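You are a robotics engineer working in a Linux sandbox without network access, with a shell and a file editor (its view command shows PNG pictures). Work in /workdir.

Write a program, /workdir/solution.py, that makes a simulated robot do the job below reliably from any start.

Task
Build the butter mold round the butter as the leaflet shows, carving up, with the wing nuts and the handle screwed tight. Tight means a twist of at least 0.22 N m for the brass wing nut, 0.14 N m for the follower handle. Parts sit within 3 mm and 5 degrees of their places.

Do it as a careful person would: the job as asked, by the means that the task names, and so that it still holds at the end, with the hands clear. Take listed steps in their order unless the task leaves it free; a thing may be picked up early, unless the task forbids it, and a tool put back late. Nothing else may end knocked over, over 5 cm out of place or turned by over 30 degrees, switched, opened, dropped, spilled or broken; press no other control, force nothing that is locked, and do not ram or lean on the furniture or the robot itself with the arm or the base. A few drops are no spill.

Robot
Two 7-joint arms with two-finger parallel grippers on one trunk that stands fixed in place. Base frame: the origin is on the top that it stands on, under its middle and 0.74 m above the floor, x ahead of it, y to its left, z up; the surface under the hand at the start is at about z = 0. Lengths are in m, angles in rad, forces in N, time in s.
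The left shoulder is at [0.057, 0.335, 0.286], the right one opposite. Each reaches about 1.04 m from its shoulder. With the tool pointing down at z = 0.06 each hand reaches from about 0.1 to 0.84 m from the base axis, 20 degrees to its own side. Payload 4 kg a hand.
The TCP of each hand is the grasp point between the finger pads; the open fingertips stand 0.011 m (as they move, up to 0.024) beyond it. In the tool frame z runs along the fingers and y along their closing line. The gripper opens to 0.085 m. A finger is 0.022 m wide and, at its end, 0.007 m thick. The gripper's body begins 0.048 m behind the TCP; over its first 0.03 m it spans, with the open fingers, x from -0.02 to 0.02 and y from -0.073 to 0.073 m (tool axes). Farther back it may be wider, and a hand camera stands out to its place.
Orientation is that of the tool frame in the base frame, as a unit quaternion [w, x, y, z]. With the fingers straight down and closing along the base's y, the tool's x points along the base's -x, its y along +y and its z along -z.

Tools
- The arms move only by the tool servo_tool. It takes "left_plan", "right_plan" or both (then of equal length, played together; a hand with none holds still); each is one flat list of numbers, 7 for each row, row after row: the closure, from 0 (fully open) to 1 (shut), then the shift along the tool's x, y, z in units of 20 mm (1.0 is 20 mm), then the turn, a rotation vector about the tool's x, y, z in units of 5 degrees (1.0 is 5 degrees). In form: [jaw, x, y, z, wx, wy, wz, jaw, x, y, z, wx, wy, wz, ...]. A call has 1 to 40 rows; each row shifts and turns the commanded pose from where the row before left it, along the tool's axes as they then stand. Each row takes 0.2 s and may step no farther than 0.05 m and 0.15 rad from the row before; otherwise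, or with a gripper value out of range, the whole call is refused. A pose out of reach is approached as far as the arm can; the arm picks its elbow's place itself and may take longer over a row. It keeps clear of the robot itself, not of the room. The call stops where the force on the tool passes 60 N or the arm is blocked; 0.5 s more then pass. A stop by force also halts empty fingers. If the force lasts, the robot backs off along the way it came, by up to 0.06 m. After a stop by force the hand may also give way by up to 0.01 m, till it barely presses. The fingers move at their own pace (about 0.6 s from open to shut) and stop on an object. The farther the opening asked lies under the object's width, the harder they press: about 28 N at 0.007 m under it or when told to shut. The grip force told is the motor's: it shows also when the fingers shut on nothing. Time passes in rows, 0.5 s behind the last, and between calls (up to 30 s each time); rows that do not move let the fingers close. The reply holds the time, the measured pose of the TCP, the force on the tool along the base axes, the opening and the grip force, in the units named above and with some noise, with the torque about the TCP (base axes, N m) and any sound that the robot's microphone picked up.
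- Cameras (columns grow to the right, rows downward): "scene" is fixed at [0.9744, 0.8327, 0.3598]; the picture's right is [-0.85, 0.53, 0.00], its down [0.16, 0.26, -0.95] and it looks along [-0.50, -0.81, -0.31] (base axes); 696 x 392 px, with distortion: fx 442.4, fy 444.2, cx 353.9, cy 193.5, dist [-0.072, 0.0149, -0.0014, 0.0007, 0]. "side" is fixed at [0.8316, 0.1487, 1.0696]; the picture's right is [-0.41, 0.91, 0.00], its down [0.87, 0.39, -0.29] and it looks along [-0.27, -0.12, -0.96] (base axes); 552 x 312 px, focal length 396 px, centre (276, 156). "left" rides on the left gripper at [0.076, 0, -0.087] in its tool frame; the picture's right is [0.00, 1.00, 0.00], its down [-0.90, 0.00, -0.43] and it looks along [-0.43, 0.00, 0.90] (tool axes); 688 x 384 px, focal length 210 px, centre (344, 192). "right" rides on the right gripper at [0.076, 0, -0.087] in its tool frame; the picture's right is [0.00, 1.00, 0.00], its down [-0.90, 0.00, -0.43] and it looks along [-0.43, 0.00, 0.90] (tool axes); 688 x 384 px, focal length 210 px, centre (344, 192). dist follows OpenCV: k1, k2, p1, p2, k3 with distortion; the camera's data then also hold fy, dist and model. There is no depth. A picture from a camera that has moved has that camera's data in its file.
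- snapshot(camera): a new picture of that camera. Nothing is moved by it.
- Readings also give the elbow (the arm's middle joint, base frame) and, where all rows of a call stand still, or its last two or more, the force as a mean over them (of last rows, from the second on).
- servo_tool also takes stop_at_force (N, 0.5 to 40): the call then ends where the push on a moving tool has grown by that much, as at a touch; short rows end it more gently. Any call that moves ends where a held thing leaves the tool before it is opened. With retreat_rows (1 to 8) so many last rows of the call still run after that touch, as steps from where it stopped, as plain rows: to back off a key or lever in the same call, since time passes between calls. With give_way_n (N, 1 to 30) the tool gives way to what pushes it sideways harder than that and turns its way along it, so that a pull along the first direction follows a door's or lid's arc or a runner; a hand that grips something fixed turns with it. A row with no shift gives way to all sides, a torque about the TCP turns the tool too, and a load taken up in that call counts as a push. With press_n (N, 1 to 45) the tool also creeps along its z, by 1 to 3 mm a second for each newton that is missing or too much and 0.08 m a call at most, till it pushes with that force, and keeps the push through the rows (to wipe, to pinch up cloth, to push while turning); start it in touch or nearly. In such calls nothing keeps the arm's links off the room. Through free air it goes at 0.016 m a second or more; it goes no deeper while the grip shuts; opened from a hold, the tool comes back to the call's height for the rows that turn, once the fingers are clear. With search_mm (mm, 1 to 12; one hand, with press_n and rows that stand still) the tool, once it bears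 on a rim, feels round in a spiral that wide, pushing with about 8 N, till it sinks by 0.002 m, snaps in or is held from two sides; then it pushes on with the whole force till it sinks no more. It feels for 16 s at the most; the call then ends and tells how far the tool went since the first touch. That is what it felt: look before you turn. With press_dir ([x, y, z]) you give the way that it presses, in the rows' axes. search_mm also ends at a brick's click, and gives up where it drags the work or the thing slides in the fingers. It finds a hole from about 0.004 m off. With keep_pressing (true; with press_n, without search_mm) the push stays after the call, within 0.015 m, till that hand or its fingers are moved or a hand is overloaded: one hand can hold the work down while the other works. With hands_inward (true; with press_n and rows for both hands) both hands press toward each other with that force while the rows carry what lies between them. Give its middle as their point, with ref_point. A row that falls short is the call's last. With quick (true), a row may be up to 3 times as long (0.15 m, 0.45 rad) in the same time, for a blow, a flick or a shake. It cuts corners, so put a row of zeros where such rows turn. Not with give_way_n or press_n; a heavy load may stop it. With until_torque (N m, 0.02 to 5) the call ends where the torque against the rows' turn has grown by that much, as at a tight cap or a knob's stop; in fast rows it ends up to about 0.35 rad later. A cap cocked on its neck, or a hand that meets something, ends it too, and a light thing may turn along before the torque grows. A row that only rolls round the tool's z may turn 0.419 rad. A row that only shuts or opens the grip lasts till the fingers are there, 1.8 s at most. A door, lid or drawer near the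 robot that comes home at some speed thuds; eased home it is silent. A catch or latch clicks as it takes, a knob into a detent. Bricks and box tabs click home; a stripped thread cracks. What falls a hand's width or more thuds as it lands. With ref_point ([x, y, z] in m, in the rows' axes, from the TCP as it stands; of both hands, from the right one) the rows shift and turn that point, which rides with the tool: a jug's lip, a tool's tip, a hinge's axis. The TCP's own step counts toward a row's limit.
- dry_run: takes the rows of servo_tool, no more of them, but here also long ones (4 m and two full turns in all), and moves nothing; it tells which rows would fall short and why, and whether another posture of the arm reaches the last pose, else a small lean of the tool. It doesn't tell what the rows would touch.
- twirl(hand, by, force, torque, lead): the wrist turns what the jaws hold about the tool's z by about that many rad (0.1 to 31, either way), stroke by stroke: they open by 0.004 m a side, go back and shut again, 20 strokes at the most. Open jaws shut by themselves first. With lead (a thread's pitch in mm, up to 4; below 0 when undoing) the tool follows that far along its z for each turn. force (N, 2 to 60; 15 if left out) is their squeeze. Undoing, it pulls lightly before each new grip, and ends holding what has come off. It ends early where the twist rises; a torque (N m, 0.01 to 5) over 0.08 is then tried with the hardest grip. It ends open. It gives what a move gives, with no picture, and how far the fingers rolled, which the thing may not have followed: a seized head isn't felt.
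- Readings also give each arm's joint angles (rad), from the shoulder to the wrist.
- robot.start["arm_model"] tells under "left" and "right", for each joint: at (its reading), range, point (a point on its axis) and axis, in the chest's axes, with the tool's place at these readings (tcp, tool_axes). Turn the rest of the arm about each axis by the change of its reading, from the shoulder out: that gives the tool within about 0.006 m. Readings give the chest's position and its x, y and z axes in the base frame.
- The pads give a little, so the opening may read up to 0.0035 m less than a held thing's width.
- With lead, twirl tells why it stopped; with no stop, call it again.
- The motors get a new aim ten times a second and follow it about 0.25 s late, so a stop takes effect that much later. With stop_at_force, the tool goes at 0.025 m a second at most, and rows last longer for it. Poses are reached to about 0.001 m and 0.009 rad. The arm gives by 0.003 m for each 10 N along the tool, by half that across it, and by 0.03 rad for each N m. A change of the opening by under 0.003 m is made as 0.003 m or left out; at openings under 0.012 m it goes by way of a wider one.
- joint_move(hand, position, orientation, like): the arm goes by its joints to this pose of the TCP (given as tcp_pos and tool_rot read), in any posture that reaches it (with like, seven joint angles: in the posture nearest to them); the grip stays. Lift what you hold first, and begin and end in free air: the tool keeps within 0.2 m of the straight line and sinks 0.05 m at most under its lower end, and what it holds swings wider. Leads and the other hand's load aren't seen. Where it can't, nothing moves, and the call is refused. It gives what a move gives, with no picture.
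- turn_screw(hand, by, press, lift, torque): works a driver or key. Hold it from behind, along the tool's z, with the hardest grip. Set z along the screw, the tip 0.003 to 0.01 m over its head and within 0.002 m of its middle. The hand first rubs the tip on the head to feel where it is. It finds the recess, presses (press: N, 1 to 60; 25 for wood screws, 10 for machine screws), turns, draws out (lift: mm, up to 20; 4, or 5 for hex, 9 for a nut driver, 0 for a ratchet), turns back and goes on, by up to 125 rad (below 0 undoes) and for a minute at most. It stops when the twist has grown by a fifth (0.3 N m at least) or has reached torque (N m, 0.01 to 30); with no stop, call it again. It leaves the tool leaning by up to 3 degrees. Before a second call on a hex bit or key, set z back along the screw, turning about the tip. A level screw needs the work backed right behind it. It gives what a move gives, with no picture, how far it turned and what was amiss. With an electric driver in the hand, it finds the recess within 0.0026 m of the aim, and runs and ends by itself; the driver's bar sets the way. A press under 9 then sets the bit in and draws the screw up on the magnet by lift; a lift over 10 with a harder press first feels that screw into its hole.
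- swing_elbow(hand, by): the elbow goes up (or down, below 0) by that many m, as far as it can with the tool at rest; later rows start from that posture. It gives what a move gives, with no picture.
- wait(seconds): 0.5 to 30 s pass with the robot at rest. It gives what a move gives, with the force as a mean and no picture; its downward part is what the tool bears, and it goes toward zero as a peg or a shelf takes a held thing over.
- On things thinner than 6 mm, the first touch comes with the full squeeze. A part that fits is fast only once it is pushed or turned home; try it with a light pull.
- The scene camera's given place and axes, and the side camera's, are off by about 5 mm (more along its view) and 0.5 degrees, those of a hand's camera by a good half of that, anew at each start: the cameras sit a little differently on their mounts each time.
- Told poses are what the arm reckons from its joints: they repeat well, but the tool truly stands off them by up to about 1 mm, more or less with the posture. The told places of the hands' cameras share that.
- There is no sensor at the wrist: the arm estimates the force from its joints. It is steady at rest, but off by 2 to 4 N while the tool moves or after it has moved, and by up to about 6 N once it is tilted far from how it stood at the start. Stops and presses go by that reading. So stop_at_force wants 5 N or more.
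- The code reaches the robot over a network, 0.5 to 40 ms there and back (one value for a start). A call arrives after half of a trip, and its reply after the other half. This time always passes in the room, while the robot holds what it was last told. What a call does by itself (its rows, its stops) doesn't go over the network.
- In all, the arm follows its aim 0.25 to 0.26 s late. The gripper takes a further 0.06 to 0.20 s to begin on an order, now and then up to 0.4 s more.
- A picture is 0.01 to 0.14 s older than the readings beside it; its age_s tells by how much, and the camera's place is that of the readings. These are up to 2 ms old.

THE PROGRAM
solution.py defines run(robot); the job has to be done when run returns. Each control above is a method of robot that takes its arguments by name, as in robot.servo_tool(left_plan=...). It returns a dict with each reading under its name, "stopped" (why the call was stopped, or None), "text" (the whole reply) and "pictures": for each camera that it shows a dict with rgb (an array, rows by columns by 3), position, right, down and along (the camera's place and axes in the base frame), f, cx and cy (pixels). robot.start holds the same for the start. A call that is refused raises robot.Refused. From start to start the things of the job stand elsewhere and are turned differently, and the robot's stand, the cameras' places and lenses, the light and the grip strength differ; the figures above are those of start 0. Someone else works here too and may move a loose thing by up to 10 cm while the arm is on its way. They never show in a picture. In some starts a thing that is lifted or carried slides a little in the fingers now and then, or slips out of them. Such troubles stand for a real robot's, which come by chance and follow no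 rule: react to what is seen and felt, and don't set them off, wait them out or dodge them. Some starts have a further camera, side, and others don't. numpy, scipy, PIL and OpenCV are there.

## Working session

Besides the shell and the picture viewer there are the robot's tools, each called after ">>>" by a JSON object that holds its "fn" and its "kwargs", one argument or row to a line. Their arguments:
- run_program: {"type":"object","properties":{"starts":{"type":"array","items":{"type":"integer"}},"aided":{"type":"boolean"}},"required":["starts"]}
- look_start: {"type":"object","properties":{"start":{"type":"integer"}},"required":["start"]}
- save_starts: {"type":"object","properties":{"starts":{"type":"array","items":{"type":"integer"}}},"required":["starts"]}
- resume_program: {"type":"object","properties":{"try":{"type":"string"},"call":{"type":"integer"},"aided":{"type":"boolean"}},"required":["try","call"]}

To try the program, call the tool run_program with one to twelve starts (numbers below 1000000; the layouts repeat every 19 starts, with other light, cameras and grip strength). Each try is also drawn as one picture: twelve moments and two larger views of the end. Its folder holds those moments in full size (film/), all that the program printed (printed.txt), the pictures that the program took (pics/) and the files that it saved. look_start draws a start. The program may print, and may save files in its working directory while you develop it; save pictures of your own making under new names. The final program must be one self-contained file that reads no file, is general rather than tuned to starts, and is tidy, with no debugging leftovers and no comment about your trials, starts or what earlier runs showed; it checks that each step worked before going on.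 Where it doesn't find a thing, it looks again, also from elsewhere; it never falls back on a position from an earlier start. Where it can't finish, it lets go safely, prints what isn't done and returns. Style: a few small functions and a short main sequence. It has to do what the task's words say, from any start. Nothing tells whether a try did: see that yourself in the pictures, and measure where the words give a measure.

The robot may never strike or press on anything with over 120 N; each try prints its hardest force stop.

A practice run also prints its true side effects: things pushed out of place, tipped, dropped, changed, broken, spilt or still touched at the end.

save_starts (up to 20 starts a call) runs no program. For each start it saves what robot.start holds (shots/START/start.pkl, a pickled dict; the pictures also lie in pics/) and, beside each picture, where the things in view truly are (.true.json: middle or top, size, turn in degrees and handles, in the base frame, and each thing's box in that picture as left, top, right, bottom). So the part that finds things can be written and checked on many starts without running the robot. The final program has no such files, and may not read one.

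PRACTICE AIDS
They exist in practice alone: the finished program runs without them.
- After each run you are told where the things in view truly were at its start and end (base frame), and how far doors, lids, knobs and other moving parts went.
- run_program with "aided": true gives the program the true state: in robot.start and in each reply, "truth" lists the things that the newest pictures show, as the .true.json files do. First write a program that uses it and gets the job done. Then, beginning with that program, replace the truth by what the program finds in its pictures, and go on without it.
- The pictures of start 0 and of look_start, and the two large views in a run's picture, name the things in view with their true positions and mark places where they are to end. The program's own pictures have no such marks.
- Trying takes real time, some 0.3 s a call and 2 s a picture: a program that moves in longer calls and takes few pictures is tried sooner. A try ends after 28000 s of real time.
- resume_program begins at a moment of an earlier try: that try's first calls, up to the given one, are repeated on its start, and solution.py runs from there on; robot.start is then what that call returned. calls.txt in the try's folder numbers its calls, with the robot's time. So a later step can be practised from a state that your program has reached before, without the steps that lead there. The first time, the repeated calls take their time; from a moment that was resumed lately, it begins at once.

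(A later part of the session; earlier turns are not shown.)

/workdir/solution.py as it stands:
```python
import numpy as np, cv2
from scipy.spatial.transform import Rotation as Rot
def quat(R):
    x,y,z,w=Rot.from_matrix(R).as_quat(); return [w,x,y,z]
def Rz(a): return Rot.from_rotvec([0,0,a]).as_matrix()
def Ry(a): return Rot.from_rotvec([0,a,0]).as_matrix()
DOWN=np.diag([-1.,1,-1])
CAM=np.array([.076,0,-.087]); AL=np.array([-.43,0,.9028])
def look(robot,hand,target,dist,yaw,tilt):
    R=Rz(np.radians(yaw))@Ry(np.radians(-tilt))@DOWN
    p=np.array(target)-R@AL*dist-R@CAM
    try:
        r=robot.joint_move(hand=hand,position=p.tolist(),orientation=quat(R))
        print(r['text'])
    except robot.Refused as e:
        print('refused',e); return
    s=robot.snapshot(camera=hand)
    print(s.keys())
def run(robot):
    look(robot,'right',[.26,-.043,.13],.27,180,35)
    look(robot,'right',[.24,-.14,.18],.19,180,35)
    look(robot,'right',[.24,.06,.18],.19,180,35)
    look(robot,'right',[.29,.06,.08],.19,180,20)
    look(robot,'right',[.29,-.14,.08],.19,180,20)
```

View /workdir/v/a.png

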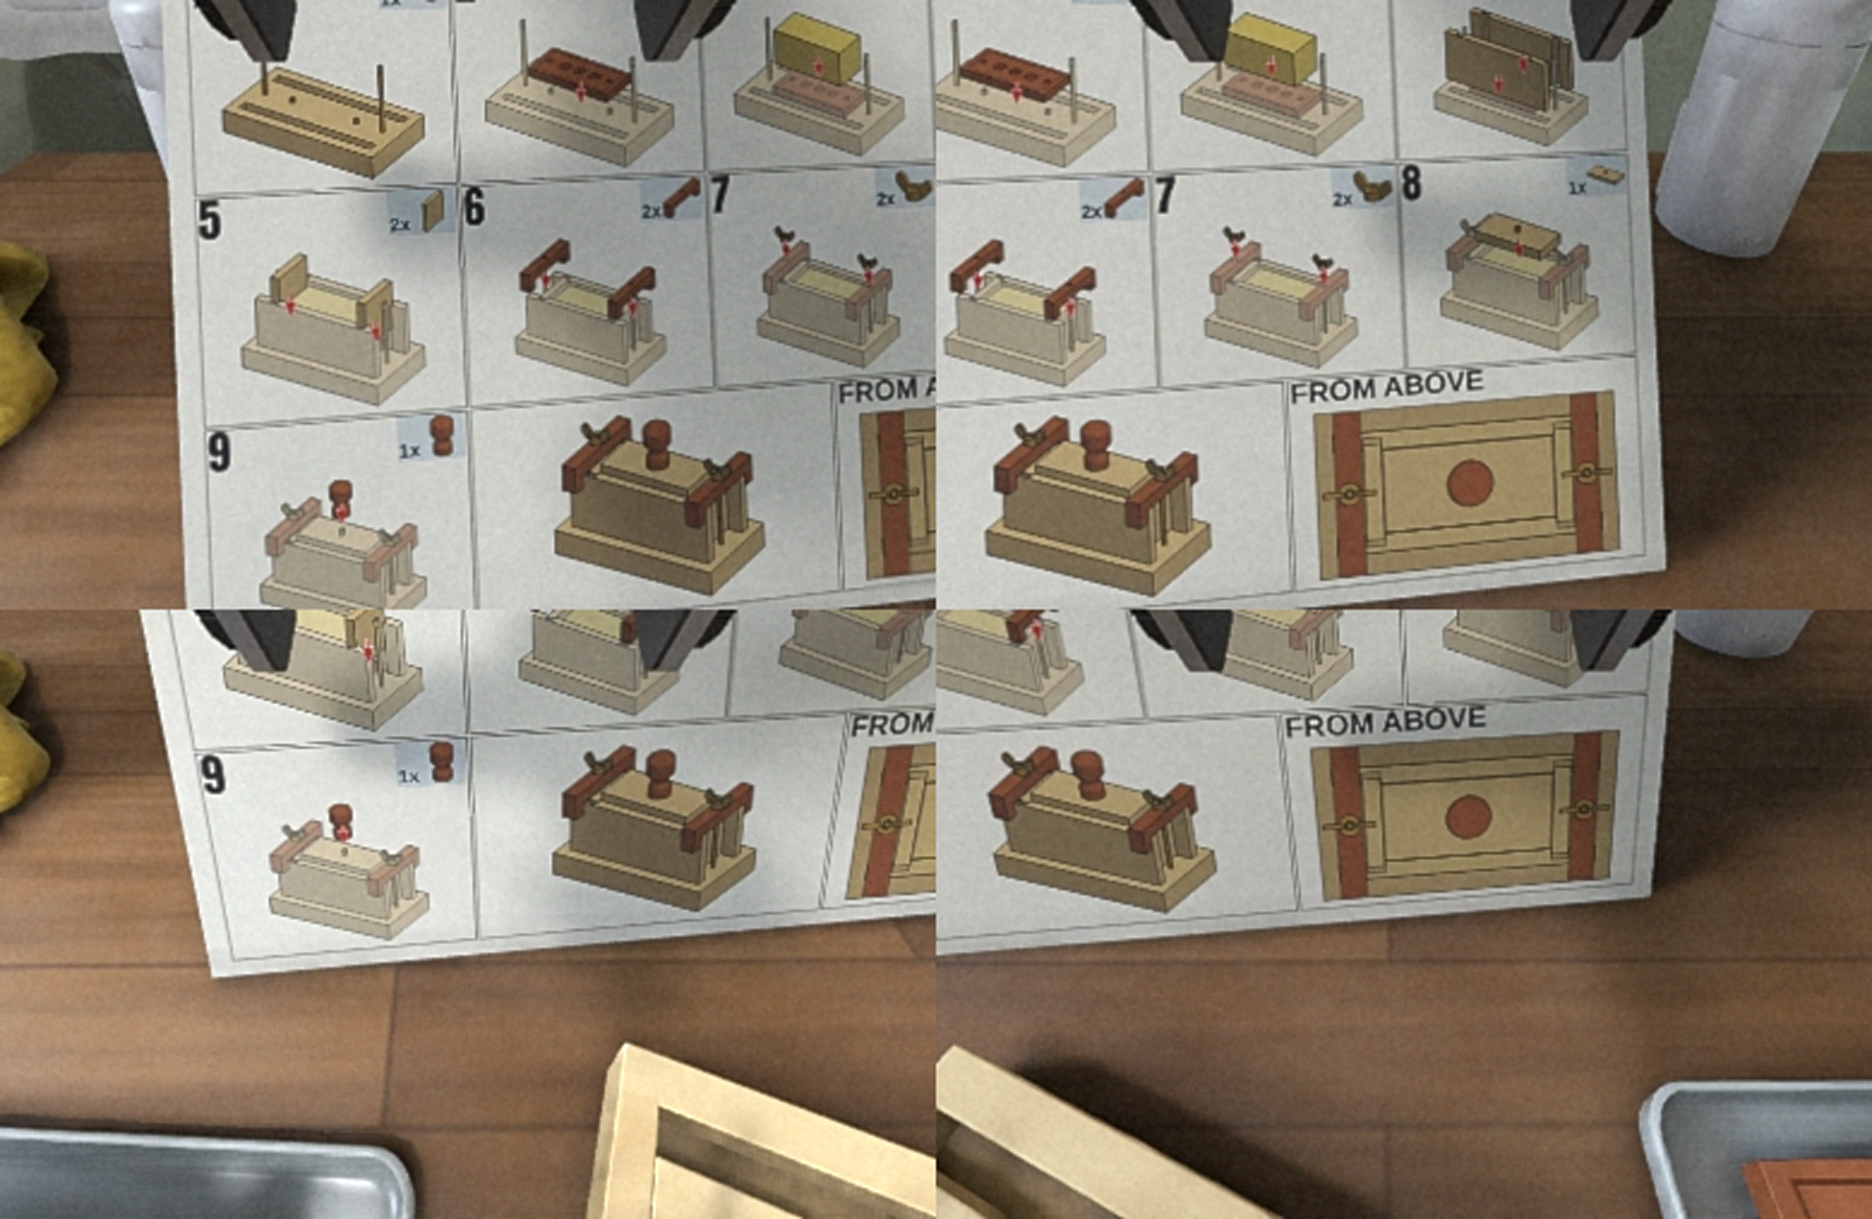

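```bash
cd /workdir; python3 - <<'E'
s=open('solution.py').read()
s=s[:s.index('def run')].replace("print(r['text'])","print(r[hand+'_joint angles'])").replace("print(s.keys())","")
s+='''def run(robot):
    look(robot,'right',[.466,-.01,.02],.26,0,-20)
    look(robot,'right',[.466,-.01,.02],.26,0,20)
    look(robot,'right',[.466,-.01,.02],.26,70,-20)
    look(robot,'right',[.466,-.01,.02],.26,70,20)
    look(robot,'right',[.466,-.01,.02],.26,160,-20)
    look(robot,'right',[.466,-.01,.02],.26,160,20)
    look(robot,'right',[.46,-.3,.08],.17,180,-25)
    look(robot,'right',[.46,-.3,.08],.17,180,10)
    look(robot,'right',[.46,-.3,.08],.17,90,-25)
    look(robot,'right',[.46,-.3,.08],.17,90,10)
    look(robot,'right',[.46,-.3,.08],.17,0,-25)
    look(robot,'right',[.46,-.3,.08],.17,0,10)
    look(robot,'right',[.56,-.3,.07],.16,0,-25)
    look(robot,'right',[.56,-.3,.07],.16,180,10)
    look(robot,'left',[.435,.225,.02],.16,0,-25)
    look(robot,'left',[.53,.225,.02],.16,0,-25)
    look(robot,'left',[.63,.195,.02],.14,0,-25)
    look(robot,'left',[.63,.195,.02],.15,0,30)
    look(robot,'left',[.636,.327,.02],.14,0,-25)
    look(robot,'left',[.636,.327,.02],.15,0,30)
    look(robot,'left',[.649,.438,.02],.16,0,-25)
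    look(robot,'left',[.649,.438,.02],.16,70,30)
    look(robot,'left',[.499,.449,.02],.15,70,-25)
    look(robot,'left',[.499,.449,.02],.15,90,30)
    look(robot,'left',[.499,.449,.02],.16,180,30)
    look(robot,'left',[.53,.225,.02],.18,180,35)
'''
open('solution.py','w').write(s)
import cv2,numpy as np
rows=[]
for s in range(1,19):
    l=cv2.imread(f'shots/{s}/pics/000_left.png')[20:280,100:560]
    rows.append(l)
a=np.vstack([np.hstack(rows[i:i+4]) for i in range(0,16,4)])
cv2.imwrite('v/a.png',a)
E
```

```text
(no output)
```

>>> {"fn": "run_program", "kwargs": {
  "starts": [0]
}}

```text
start 0: the program ran to its end; ended at 132 s after 51 calls; force stops 0; side effects: none; picture: runs/003_start0/film.png
truly, at the start (base frame, m): mold base middle [0.466, -0.01, 0.062], turned -111.0 degrees; carved plate middle [0.435, 0.225, 0.018], turned 90.0 degrees; butter block middle [0.617, -0.376, 0.03], turned -109.0 degrees; side board middle [0.435, -0.298, 0.046], turned 87.0 degrees; end board middle [0.547, -0.363, 0.039], turned 87.0 degrees; yoke middle [0.475, 0.332, 0.02], turned 90.0 degrees; side board middle [0.49, -0.301, 0.046], turned 87.0 degrees; end board middle [0.553, -0.244, 0.039], turned 87.0 degrees; yoke middle [0.649, 0.438, 0.016], turned 68.0 degrees; follower board middle [0.53, 0.225, 0.025], turned 90.0 degrees; brass wing nut middle [0.63, 0.195, 0.014], turned 90.0 degrees; brass wing nut middle [0.636, 0.327, 0.012], turned -114.0 degrees; follower handle middle [0.499, 0.449, 0.015], turned 89.0 degrees; enamel tray middle [0.535, 0.28, 0.008], turned 90.0 degrees; enamel tray middle [0.545, -0.303, 0.01], turned 87.0 degrees; butter mold leaflet middle [0.231, -0.043, 0.133], turned 95.0 degrees
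truly, at the end (base frame, m): mold base middle [0.606, 0.076, 0.062], turned -100.0 degrees; carved plate middle [0.441, 0.276, 0.018], turned 94.0 degrees; butter block middle [0.617, -0.376, 0.03], turned -109.0 degrees; side board middle [0.435, -0.298, 0.046], turned 87.0 degrees; end board middle [0.547, -0.363, 0.039], turned 87.0 degrees; yoke middle [0.475, 0.386, 0.02], turned 93.0 degrees; side board middle [0.49, -0.301, 0.046], turned 87.0 degrees; end board middle [0.553, -0.244, 0.039], turned 87.0 degrees; yoke middle [0.655, 0.464, 0.016], turned 50.0 degrees; follower board middle [0.536, 0.282, 0.025], turned 93.0 degrees; brass wing nut middle [0.637, 0.257, 0.014], turned 93.0 degrees; brass wing nut middle [0.635, 0.388, 0.011], turned -111.0 degrees; follower handle middle [0.467, 0.521, 0.015], turned -101.0 degrees; enamel tray middle [0.545, -0.303, 0.01], turned 87.0 degrees; enamel tray middle [0.538, 0.341, 0.008], turned 94.0 degrees; blue parts tray middle [0.545, 0.07, -0.171], turned 90.0 degrees
[0.295, 0.944, -0.618, 1.009, 0.25, 1.566, 2.347]
[0.946, 0.426, -0.038, 1.97, 0.545, 0.616, 1.733]
[1.101, 0.977, 0.853, 1.009, -0.433, 1.649, -2.327]
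[0.648, 0.403, 0.342, 2.039, -0.738, 0.618, -1.676]
[1.304, 0.581, 0.632, 1.696, -0.024, 0.803, -1.117]
[0.522, 0.944, 0.286, 0.951, -0.445, 1.562, -0.593]
[0.276, 0.218, 0.183, 2.429, 0.066, 0.068, -0.169]
[0.045, 0.541, -0.03, 1.702, 0.007, 1.07, -0.073]
[1.059, 0.726, 0.969, 1.826, -0.183, 0.958, -1.662]
[0.389, 0.48, 0.658, 1.925, -0.571, 0.953, -0.99]
[0.548, 0.965, 1.021, 1.374, -0.614, 1.639, -2.637]
[0.951, 0.534, 1.21, 2.129, -0.789, 0.78, -2.409]
[0.34, 1.148, 0.909, 0.867, -0.679, 1.826, -2.819]
[-0.288, 0.857, -0.665, 1.335, 0.464, 1.292, -0.408]
[-0.236, 1.031, -0.826, 1.449, 0.515, 1.36, 2.477]
[-0.157, 1.204, -0.881, 1.002, 0.614, 1.623, 2.576]
[0.209, 1.538, -2.993, 0.063, -0.255, -2.059, -0.255]
[0.007, 0.757, -0.468, 1.918, 1.613, 0.45, 1.375]
[0.019, 1.477, 0.513, 0.068, 2.639, -2.033, 0.019]
[0.408, 0.737, 0.59, 2.009, 1.365, -0.365, 1.632]
refused it found no way there; nothing moved
[0.312, 0.853, 0.346, 1.546, 0.405, 0.672, 1.52]
[-0.684, 0.932, -0.333, 1.389, -0.042, 1.166, 2.381]
[0.393, 0.744, 0.419, 1.885, 0.421, 0.639, 1.15]
[-0.101, 1.025, 0.206, 1.103, -0.049, 1.536, 0.271]
[0.122, 1.243, -0.11, 0.613, -0.003, 1.887, -0.188]
```

View /workdir/v/a.png

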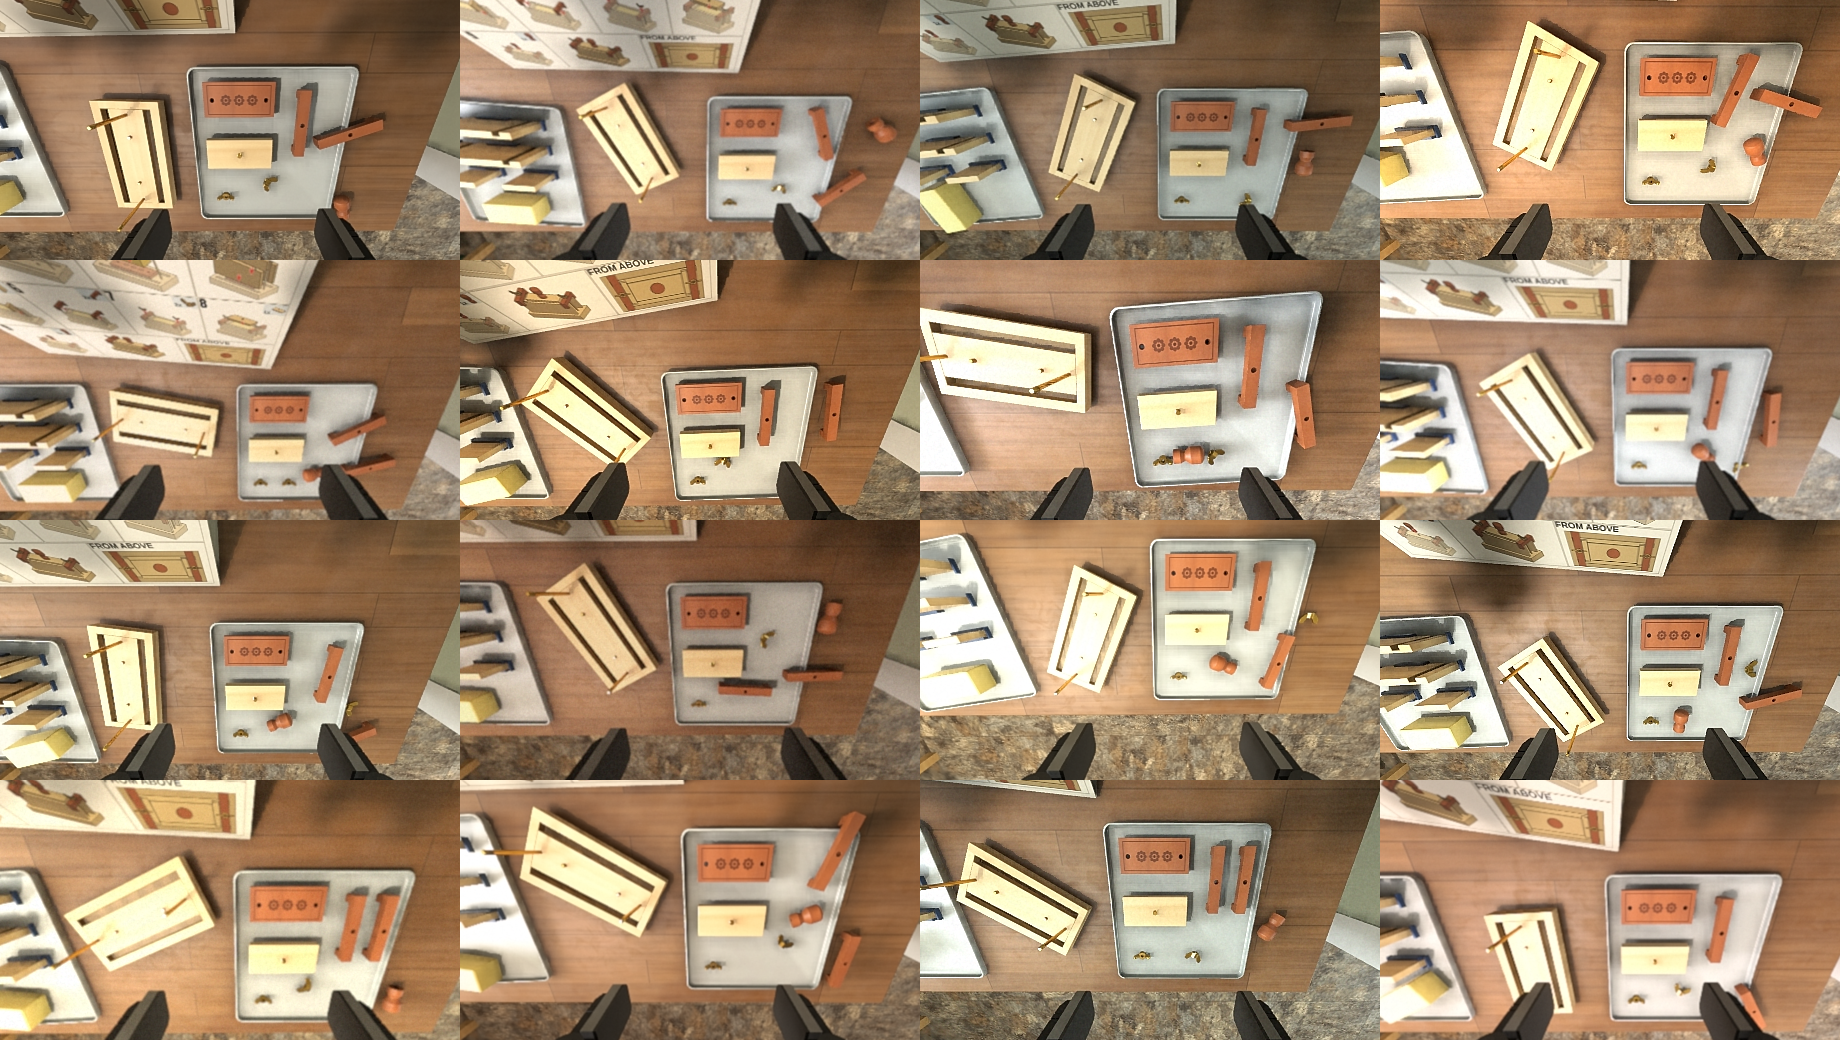

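```bash
cd /workdir; cat > mont.py <<'E'
import cv2,numpy as np,glob,sys
def mont(ims,cols,out='v/a.png',scale=1,labels=None):
    ims=[cv2.resize(i,None,fx=scale,fy=scale,interpolation=cv2.INTER_CUBIC if scale>1 else cv2.INTER_AREA) if scale!=1 else i.copy() for i in ims]
    if labels:
        for i,l in zip(ims,labels): cv2.putText(i,str(l),(4,16),0,.55,(0,255,255),2)
    h=max(i.shape[0] for i in ims); w=max(i.shape[1] for i in ims)
    ims=[np.pad(i,((0,h-i.shape[0]),(0,w-i.shape[1]),(0,0))) for i in ims]
    while len(ims)%cols: ims.append(ims[0]*0)
    cv2.imwrite(out,np.vstack([np.hstack(ims[i:i+cols]) for i in range(0,len(ims),cols)]))
E
python3 -c "
from mont import *
f=[x for x in sorted(glob.glob('runs/003_start0/pics/*.png')) if '000_' not in x]
print([x[-13:] for x in f])
mont([cv2.imread(x)[30:330,140:550] for x in f[:12]],4,scale=1.1,labels=[x[-13:] for x in f])
mont([cv2.imread(x)[30:330,140:550] for x in f[12:]],4,'v/b.png',scale=1.1,labels=[x[-13:] for x in f[12:]])
"
```

```text
['002_right.png', '005_right.png', '008_right.png', '010_right.png', '013_right.png', '015_right.png', '018_right.png', '020_right.png', '023_right.png', '025_right.png', '028_right.png', '030_right.png', '033_right.png', '036_right.png', '/038_left.png', '/040_left.png', '/043_left.png', '/046_left.png', '/049_left.png', '/051_left.png', '/055_left.png', '/057_left.png', '/060_left.png', '/062_left.png', '/064_left.png']
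```

View /workdir/v/a.png

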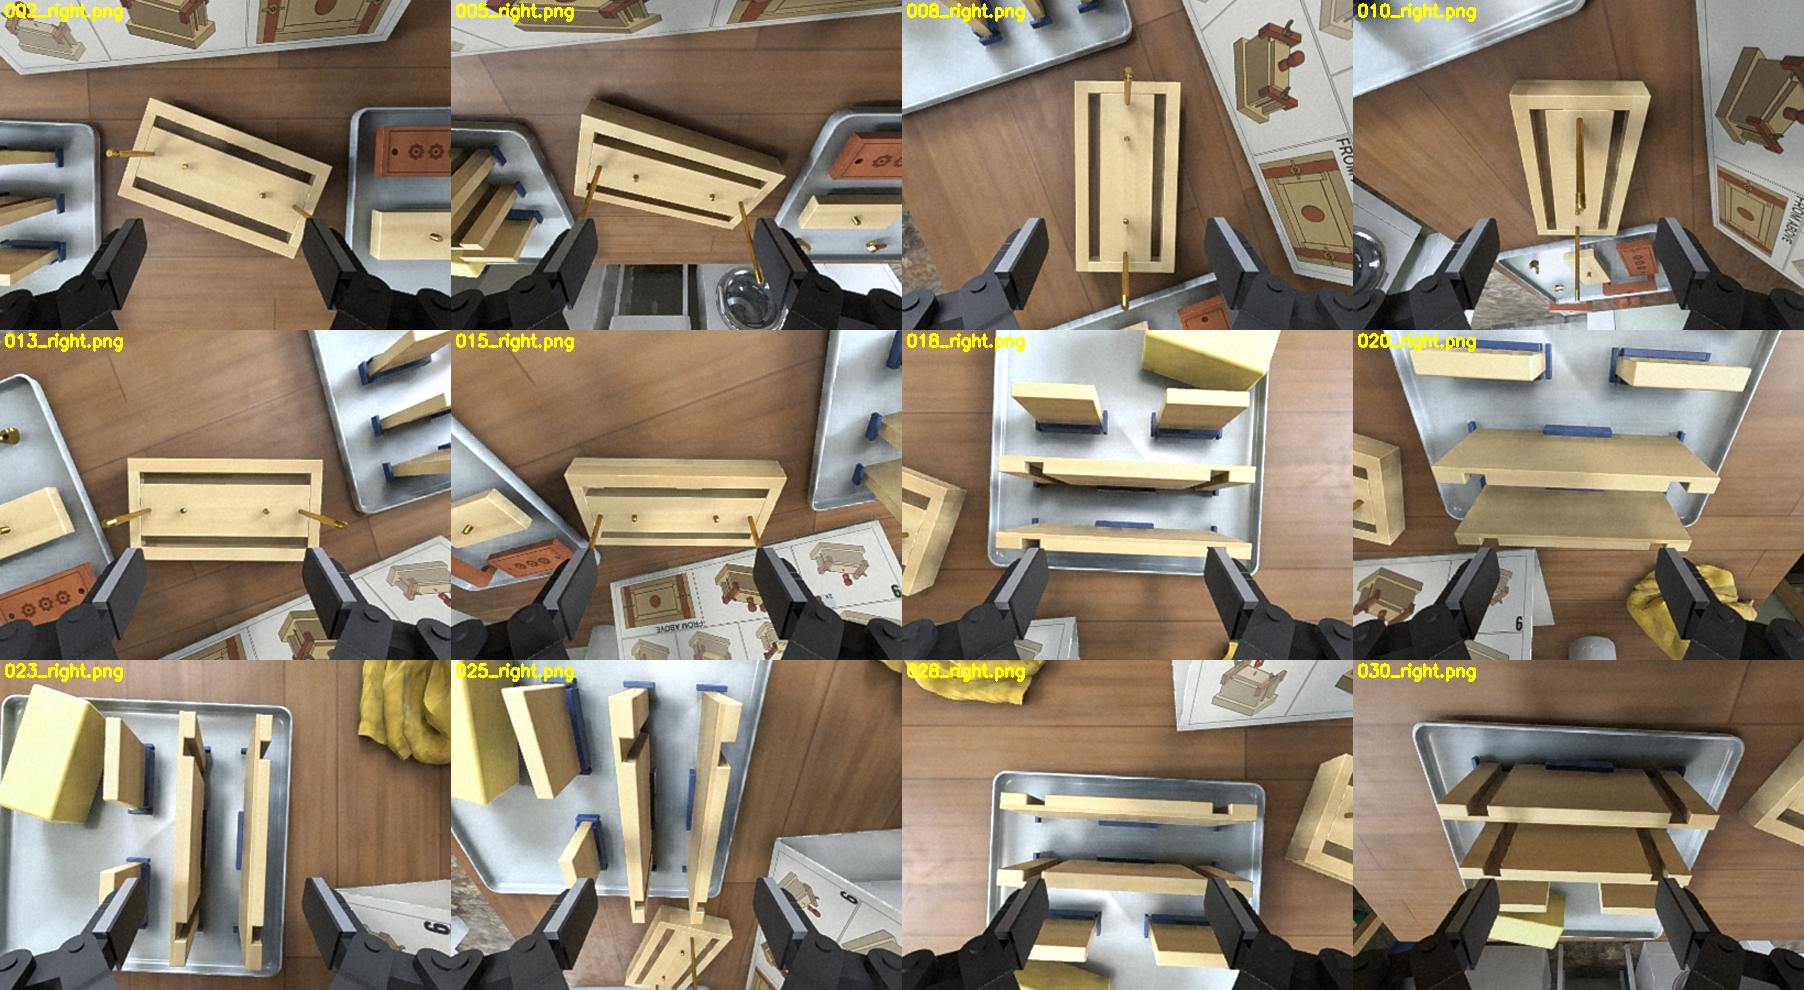

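View /workdir/v/b.png

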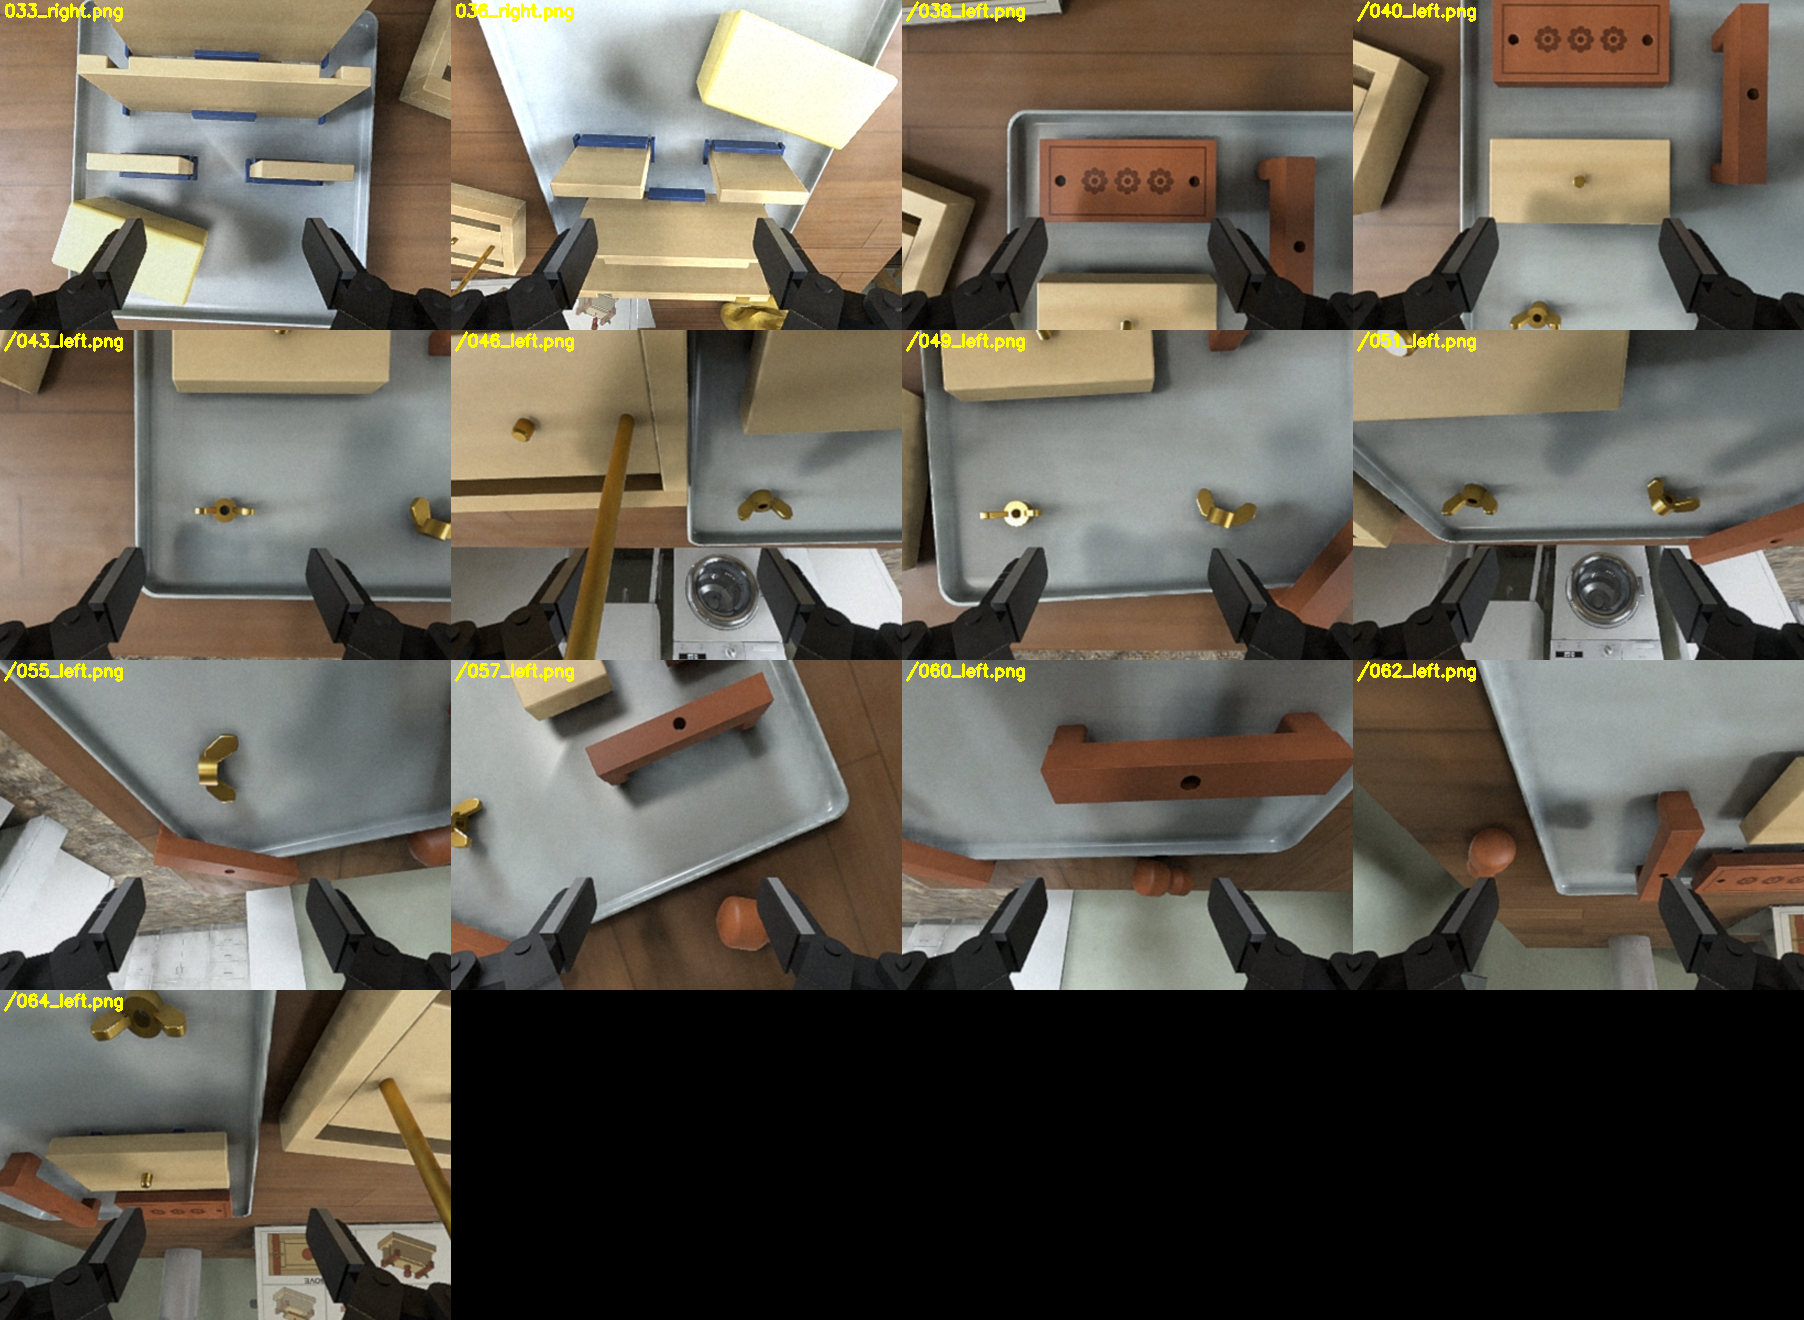

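```bash
cd /workdir; python3 - <<'E'
import pickle,numpy as np
from scipy.spatial.transform import Rotation as Rot
np.set_printoptions(precision=4,suppress=True,linewidth=200)
for s in range(19):
    d=pickle.load(open(f'shots/{s}/start.pkl','rb'))
    o=[]
    for h in ['left','right']:
        p=d['pictures'][h]; q=d[h+'_tool_rot']; R=Rot.from_quat([*q[1:],q[0]]).as_matrix()
        o.append(f"{R.T@(p['position']-d[h+'_tcp_pos'])*1000} {R.T@p['along']} f{p['f']} {p['cx']} {p['cy']} {p.get('dist','')} {np.array(d[h+'_tcp_pos']).round(2)} q7 {d[h+'_joint angles'][6]}")
    print(s,list(d['pictures']),d['chest position'],'\n  ',o[0],'\n  ',o[1]) if s<7 else print(s,len(d['pictures']),o[0])
E
```

```text
0 ['scene', 'right', 'left', 'side'] [0.0, 0.0002, 0.2857] 
   [ 76.1992  -0.3792 -86.6008] [-0.4307 -0.0015  0.9025] f210.0 344.0 192.0  [0.47 0.27 0.3 ] q7 2.606 
   [ 76.2245  -0.3526 -87.5526] [-0.4288 -0.001   0.9035] f210.0 344.0 192.0  [ 0.5  -0.22  0.29] q7 2.436
1 ['scene', 'right', 'left', 'side'] [-0.0001, 0.0001, 0.2857] 
   [ 76.5   0.4 -86.6] [-0.432  -0.0001  0.9019] f210.0 344.0 192.0  [0.42 0.18 0.3 ] q7 2.576 
   [ 76.5   0.4 -87.5] [-0.4319  0.0002  0.902 ] f210.0 344.0 192.0  [ 0.43 -0.17  0.32] q7 2.51
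2 ['scene', 'right', 'left', 'side'] [0.0001, 0.0001, 0.2857] 
   [ 76.2996  -0.2526 -86.8   ] [-0.4317 -0.0007  0.902 ] f210.0 344.0 192.0  [0.37 0.08 0.35] q7 2.398 
   [ 76.2252  -0.2311 -87.153 ] [-0.4312 -0.0018  0.9024] f210.0 344.0 192.0  [ 0.42 -0.18  0.33] q7 2.531
3 ['scene', 'right', 'left', 'side'] [-0.0001, 0.0001, 0.2857] 
   [ 76.1   0.  -86.5] [-0.4299 -0.0002  0.9028] f210.0 344.0 192.0  [0.43 0.15 0.34] q7 2.531 
   [ 76.1   0.4 -86.8] [-0.4303  0.0003  0.9027] f210.0 344.0 192.0  [ 0.49 -0.24  0.3 ] q7 2.555
4 ['scene', 'right', 'left', 'side'] [0.0002, 0.0, 0.2857] 
   [ 75.9  -0.2 -86.4] [-0.4313 -0.001   0.9022] f210.0 344.0 192.0  [0.45 0.09 0.31] q7 2.471 
   [ 75.8246  -0.2    -87.7518] [-0.4299 -0.0009  0.9029] f210.0 344.0 192.0  [ 0.46 -0.29  0.32] q7 2.435
5 ['scene', 'right', 'left', 'side'] [-0.0002, -0.0, 0.2857] 
   [ 76.8   0.  -86.2] [-0.4292 -0.0005  0.9031] f210.0 344.0 192.0  [0.36 0.1  0.35] q7 2.426 
   [ 76.5007  -0.1722 -87.4007] [-0.4296 -0.0008  0.903 ] f210.0 344.0 192.0  [ 0.41 -0.21  0.35] q7 2.618
6 ['scene', 'right', 'left', 'side'] [-0.0001, -0.0001, 0.2857] 
   [ 76.4715   0.8256 -86.3459] [-0.4307 -0.0009  0.9025] f210.0 344.0 192.0  [0.41 0.2  0.31] q7 2.25 
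   [ 76.4741   0.5276 -87.3465] [-0.4299  0.      0.9028] f210.0 344.0 192.0  [ 0.48 -0.25  0.25] q7 2.545
7 4 [ 76.4   0.3 -86.5] [-0.4291  0.0008  0.9032] f210.0 344.0 192.0  [0.52 0.16 0.25] q7 2.461
8 4 [ 76.4  -0.3 -86.5] [-0.4301  0.0006  0.9029] f210.0 344.0 192.0  [0.43 0.16 0.32] q7 2.517
9 4 [ 76.8      0.373  -86.4994] [-0.4299 -0.0043  0.9029] f210.0 344.0 192.0  [0.41 0.2  0.32] q7 2.257
10 4 [ 76.5743   0.3207 -86.7464] [-0.4301 -0.0004  0.9028] f210.0 344.0 192.0  [0.43 0.16 0.35] q7 2.611
11 4 [ 76.6      0.227  -86.5006] [-0.4309 -0.0009  0.9024] f210.0 344.0 192.0  [0.54 0.06 0.35] q7 2.527
12 4 [ 75.7   0.  -86.6] [-0.4316  0.      0.902 ] f210.0 344.0 192.0  [0.44 0.14 0.33] q7 2.55
13 4 [ 76.3  -0.2 -86.2] [-0.4302  0.0002  0.9028] f210.0 344.0 192.0  [0.43 0.16 0.28] q7 2.499
14 4 [ 76.4268  -0.3    -86.653 ] [-0.4292 -0.0002  0.9032] f210.0 344.0 192.0  [0.49 0.23 0.3 ] q7 2.391
15 4 [ 76.5279  -0.2468 -86.4532] [-0.4294 -0.0022  0.9032] f210.0 344.0 192.0  [0.46 0.29 0.33] q7 2.609
16 4 [ 76.527   -0.373  -86.5527] [-0.4283  0.0015  0.9037] f210.0 344.0 192.0  [0.43 0.17 0.28] q7 2.578
17 4 [ 76.2  -0.5 -86.7] [-0.4306  0.0002  0.9026] f210.0 344.0 192.0  [0.45 0.1  0.25] q7 2.396
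18 4 [ 76.401    0.4472 -86.4   ] [-0.4305 -0.0004  0.9026] f210.0 344.0 192.0  [0.48 0.25 0.26] q7 2.665
```

```bash
cd /workdir; cat > geo.py <<'E'
"""offline measuring tools"""
import numpy as np, cv2, json, glob
from scipy.spatial.transform import Rotation as Rot
from scipy.optimize import least_squares
from scipy.ndimage import map_coordinates
from mont import mont
np.set_printoptions(precision=3,suppress=True,linewidth=200)
def load(path):
    j=json.load(open(path.replace('.png','.json')))
    T=np.eye(4); R=np.array([j['right'],j['down'],j['along']]).T
    T[:3,:3]=Rot.from_matrix(R).as_matrix(); T[:3,3]=np.array(j['position'])*1000
    return dict(bgr=cv2.imread(path),T=T,f=j['f'],c=np.array([j['cx'],j['cy']]),path=path)
def se3(v):
    T=np.eye(4);T[:3,:3]=Rot.from_rotvec(v[3:6]).as_matrix();T[:3,3]=v[:3];return T
def proj(v,P,cal=np.zeros(8)):
    T=v['T']@se3(cal); q=(P-T[:3,3])@T[:3,:3]
    x=q[...,:2]/q[...,2:]
    return x*v['f']*(1+cal[6])*(1+cal[7]*(x**2).sum(-1,keepdims=True))+v['c']-.5
def rect(v,O,U,V,w,h,res,cal=np.zeros(8)):
    a=(np.arange(int(w*res))+.5)/res-w/2;b=(np.arange(int(h*res))+.5)/res-h/2
    P=np.array(O)+a[None,:,None]*np.array(U)-b[:,None,None]*np.array(V)
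    uv=proj(v,P,cal).astype(np.float32)
    return cv2.remap(v['bgr'],uv[...,0],uv[...,1],cv2.INTER_CUBIC)
def grid(im,w,h,res,step=10):
    im=im.copy()
    for x in np.arange(-(w//2//step)*step,w/2,step):
        u=int(round((x+w/2)*res));im[::4,min(u,im.shape[1]-1)]=(255,0,0);cv2.putText(im,'%d'%x,(u-10,12),0,.38,(255,255,0),1)
    for y in np.arange(-(h//2//step)*step,h/2,step):
        u=int(round((h/2-y)*res));im[min(u,im.shape[0]-1),::4]=(255,0,0);cv2.putText(im,'%d'%y,(0,u+4),0,.38,(255,255,0),1)
    return im
E
python3 - <<'E'
from geo import *
a=np.radians(-111);U=[np.cos(a),np.sin(a),0];V=[-np.sin(a),np.cos(a),0]
ims=[]
for n in ['008','013','010','015']:
    v=load(f'runs/003_start0/pics/{n}_right.png')
    ims.append(grid(rect(v,[466,-10,24],U,V,230,130,4),230,130,4))
mont(ims,2)
E
```

```text
(no output)
```

View /workdir/v/a.png

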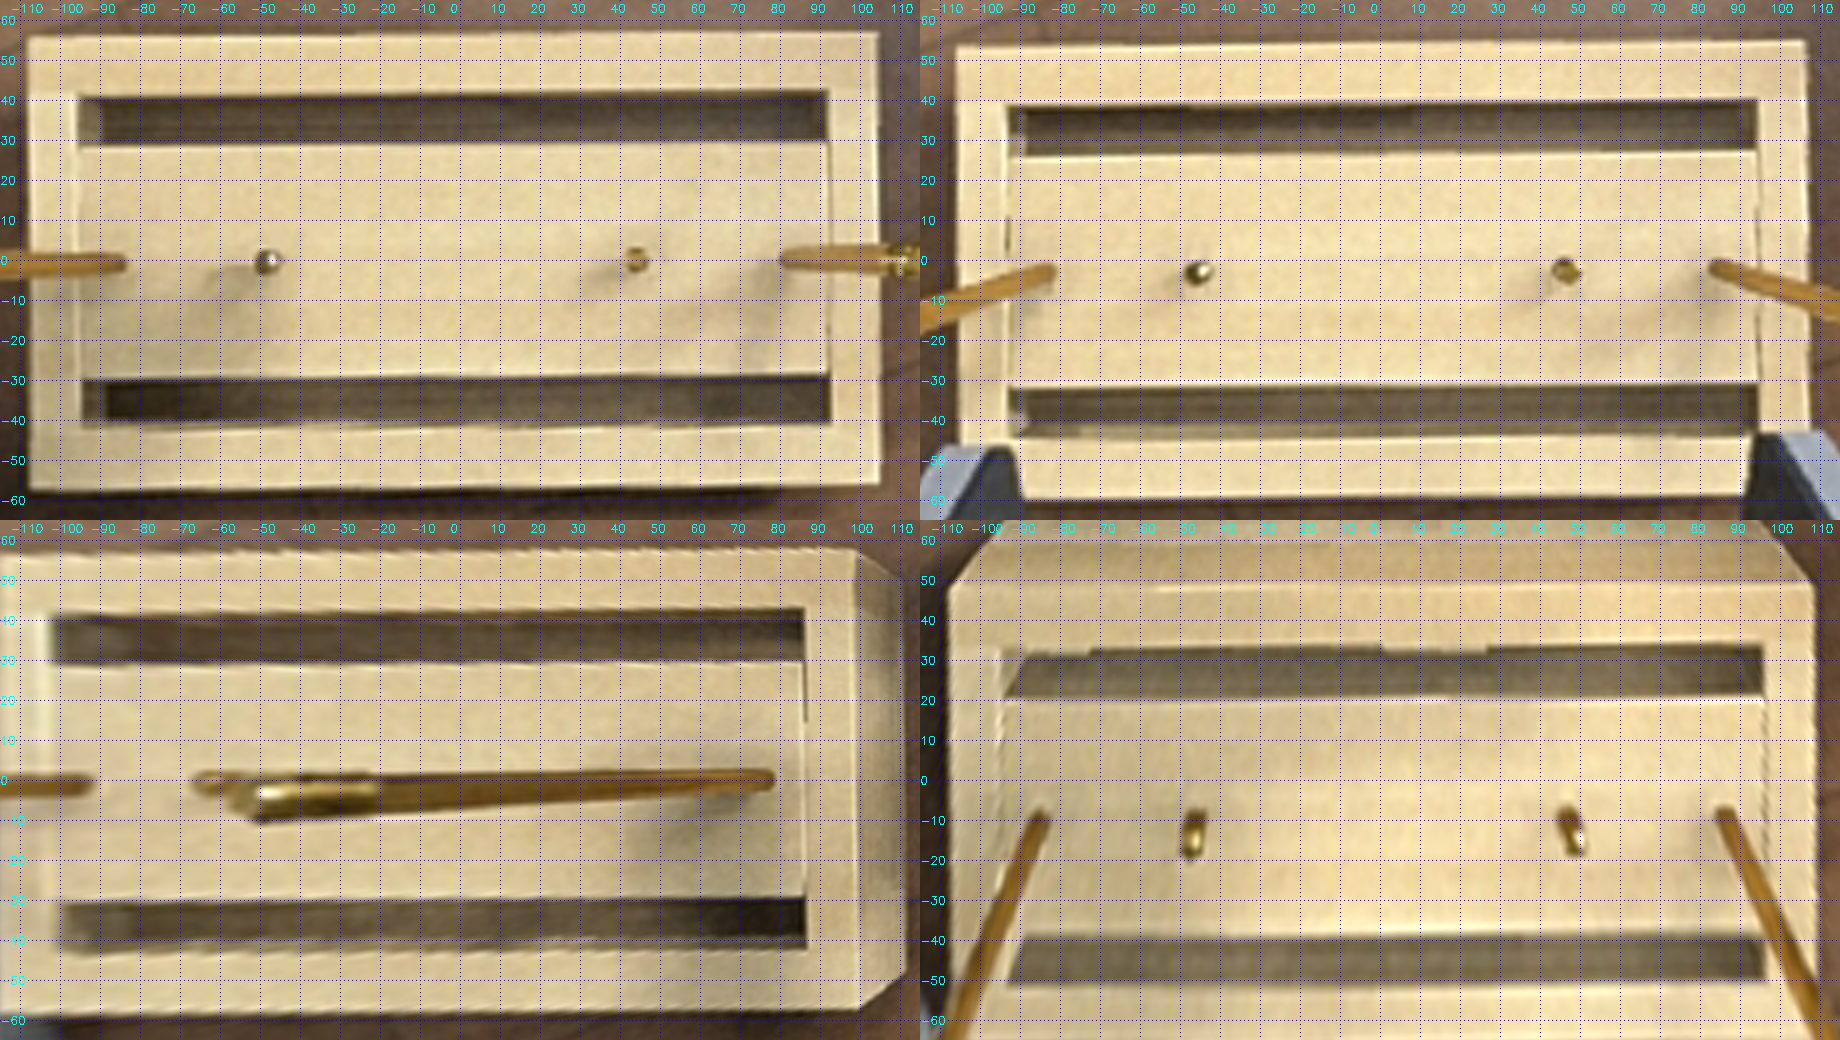

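```bash
cd /workdir; cat > explib.py <<'E'
import numpy as np, cv2, pickle, time
from scipy.spatial.transform import Rotation as Rot
np.set_printoptions(precision=2,suppress=True,linewidth=200)
def Rz(a): return Rot.from_rotvec([0,0,np.radians(a)]).as_matrix()
def Ry(a): return Rot.from_rotvec([0,np.radians(a),0]).as_matrix()
DOWN=np.diag([-1.,1,-1])
CAM=np.array([76,0,-87.]); AL=np.array([-.43,0,.9028])
LOG=[]
class Arm:
    def __init__(s,robot,h):
        s.robot=robot;s.h=h;s.r=robot.start;s.jaw=0;s.yaw=0;s.tilt=0
    def pose(s):
        q=s.r[s.h+'_tool_rot'];return Rot.from_quat([*q[1:],q[0]]).as_matrix(),np.array(s.r[s.h+'_tcp_pos'])*1000
    def go(s,p,yaw=None,tilt=None,jaw=None,step=30,**kw):
        yaw=s.yaw if yaw is None else yaw; tilt=s.tilt if tilt is None else tilt
        if jaw is not None: s.jaw=jaw
        R,p0=s.pose();p=np.array(p,float);pp=p0
        n=int(max(1,np.ceil(np.linalg.norm(p-p0)/step),np.ceil((abs(yaw-s.yaw)+abs(tilt-s.tilt))/7.5)))
        rows=[]
        for i in range(1,n+1):
            t=i/n;Rn=Rz(s.yaw+(yaw-s.yaw)*t)@Ry(-(s.tilt+(tilt-s.tilt)*t))@DOWN;pn=p0+(p-p0)*t
            rows.append([s.jaw,*(R.T@(pn-pp)/20),*(np.degrees(Rot.from_matrix(R.T@Rn).as_rotvec())/5)]);R,pp=Rn,pn
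        for i in range(0,n,40):
            t0=time.time()
            s.r=s.robot.servo_tool(**{s.h+'_plan':[float(x) for r in rows[i:i+40] for x in r]},**kw)
        s.yaw,s.tilt=yaw,tilt
        Rm,pm=s.pose()
        print(s.h,'go',p,yaw,tilt,'err',pm-p,np.degrees(Rot.from_matrix(Rm@R.T).as_rotvec()),s.r['stopped'],s.r[s.h+'_joint angles'],list(s.r.get('pictures',{})),'F',s.r[s.h+'_force'],'w',s.r[s.h+'_grip_width'],'t',s.r['t'])
    def snap(s,tag=''):
        s.r=s.robot.wait(seconds=.5)
        p=s.robot.snapshot(camera=s.h)['pictures'][s.h]
        R,t=s.pose()
        print('   snap',tag,t,R.T@(p['position']*1000-t),R.T@p['along']*100)
        LOG.append(dict(tag=tag,hand=s.h,pic=dict(p),R=R,t=t,w=s.r[s.h+'_grip_width']))
    def look(s,target,dist,yaw,tilt,tag='',via=None):
        R=Rz(yaw)@Ry(-tilt)@DOWN
        p=np.array(target)-R@AL*dist-R@CAM
        if via:
            p0=s.pose()[1];s.go([p0[0],p0[1],via]);s.go([p[0],p[1],via],yaw,tilt)
        s.go(p,yaw,tilt);s.snap(tag)
def save(): pickle.dump(LOG,open('log.pkl','wb'))
E
cat explib.py > solution.py; cat >> solution.py <<'E'
def run(robot):
    L=Arm(robot,'left');R=Arm(robot,'right')
    L.go([450,400,300])
    B=[466,-10,28]
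    for y,t in [(-21,-15),(-21,15),(-111,-20),(-111,15),(-201,-25),(-201,15),(-291,-20),(-291,10)]:
        R.look(B,255,y,t,'base')
    R.look([436,-89,110],150,-291,25,'stud')
    R.look([436,-89,110],130,-201,25,'stud')
    R.look([436,-89,110],130,-201,-15,'stud')
    R.look([466,-10,28],170,-201,-10,'basenear',via=200)
    S=[462,-300,88]
    for y,t in [(-183,-25),(-183,10),(-273,-25),(-273,10),(-93,-25),(-93,10),(-3,-25),(-3,10)]:
        R.look(S,160,y,t,'side')
    for y,t in [(-3,0),(-93,-25),(-183,-25),(-183,10),(-273,-20)]:
        R.look([570,-330,74],165,y,t,'end')
    R.go([450,-350,300])
    for T,tag,d in [([435,225,24],'plate',135),([530,225,24],'fol',145),([475,332,36],'yoke',140),([630,195,14],'nut',135),([636,327,14],'nutl',135),([499,449,15],'handle',145)]:
        for y,t in [(30,-5),(90,-25),(180,-25),(180,15),(270,-20)]:
            L.look(T,d+(20 if t>-10 else 0),y,t,tag,via=170)
    L.go([550,300,250],180,0)
    for j in [.2,.4,.6,.8,1]:
        L.go([550,300,250],jaw=j);L.snap('jaw')
    save()
E
```

```text
(no output)
```

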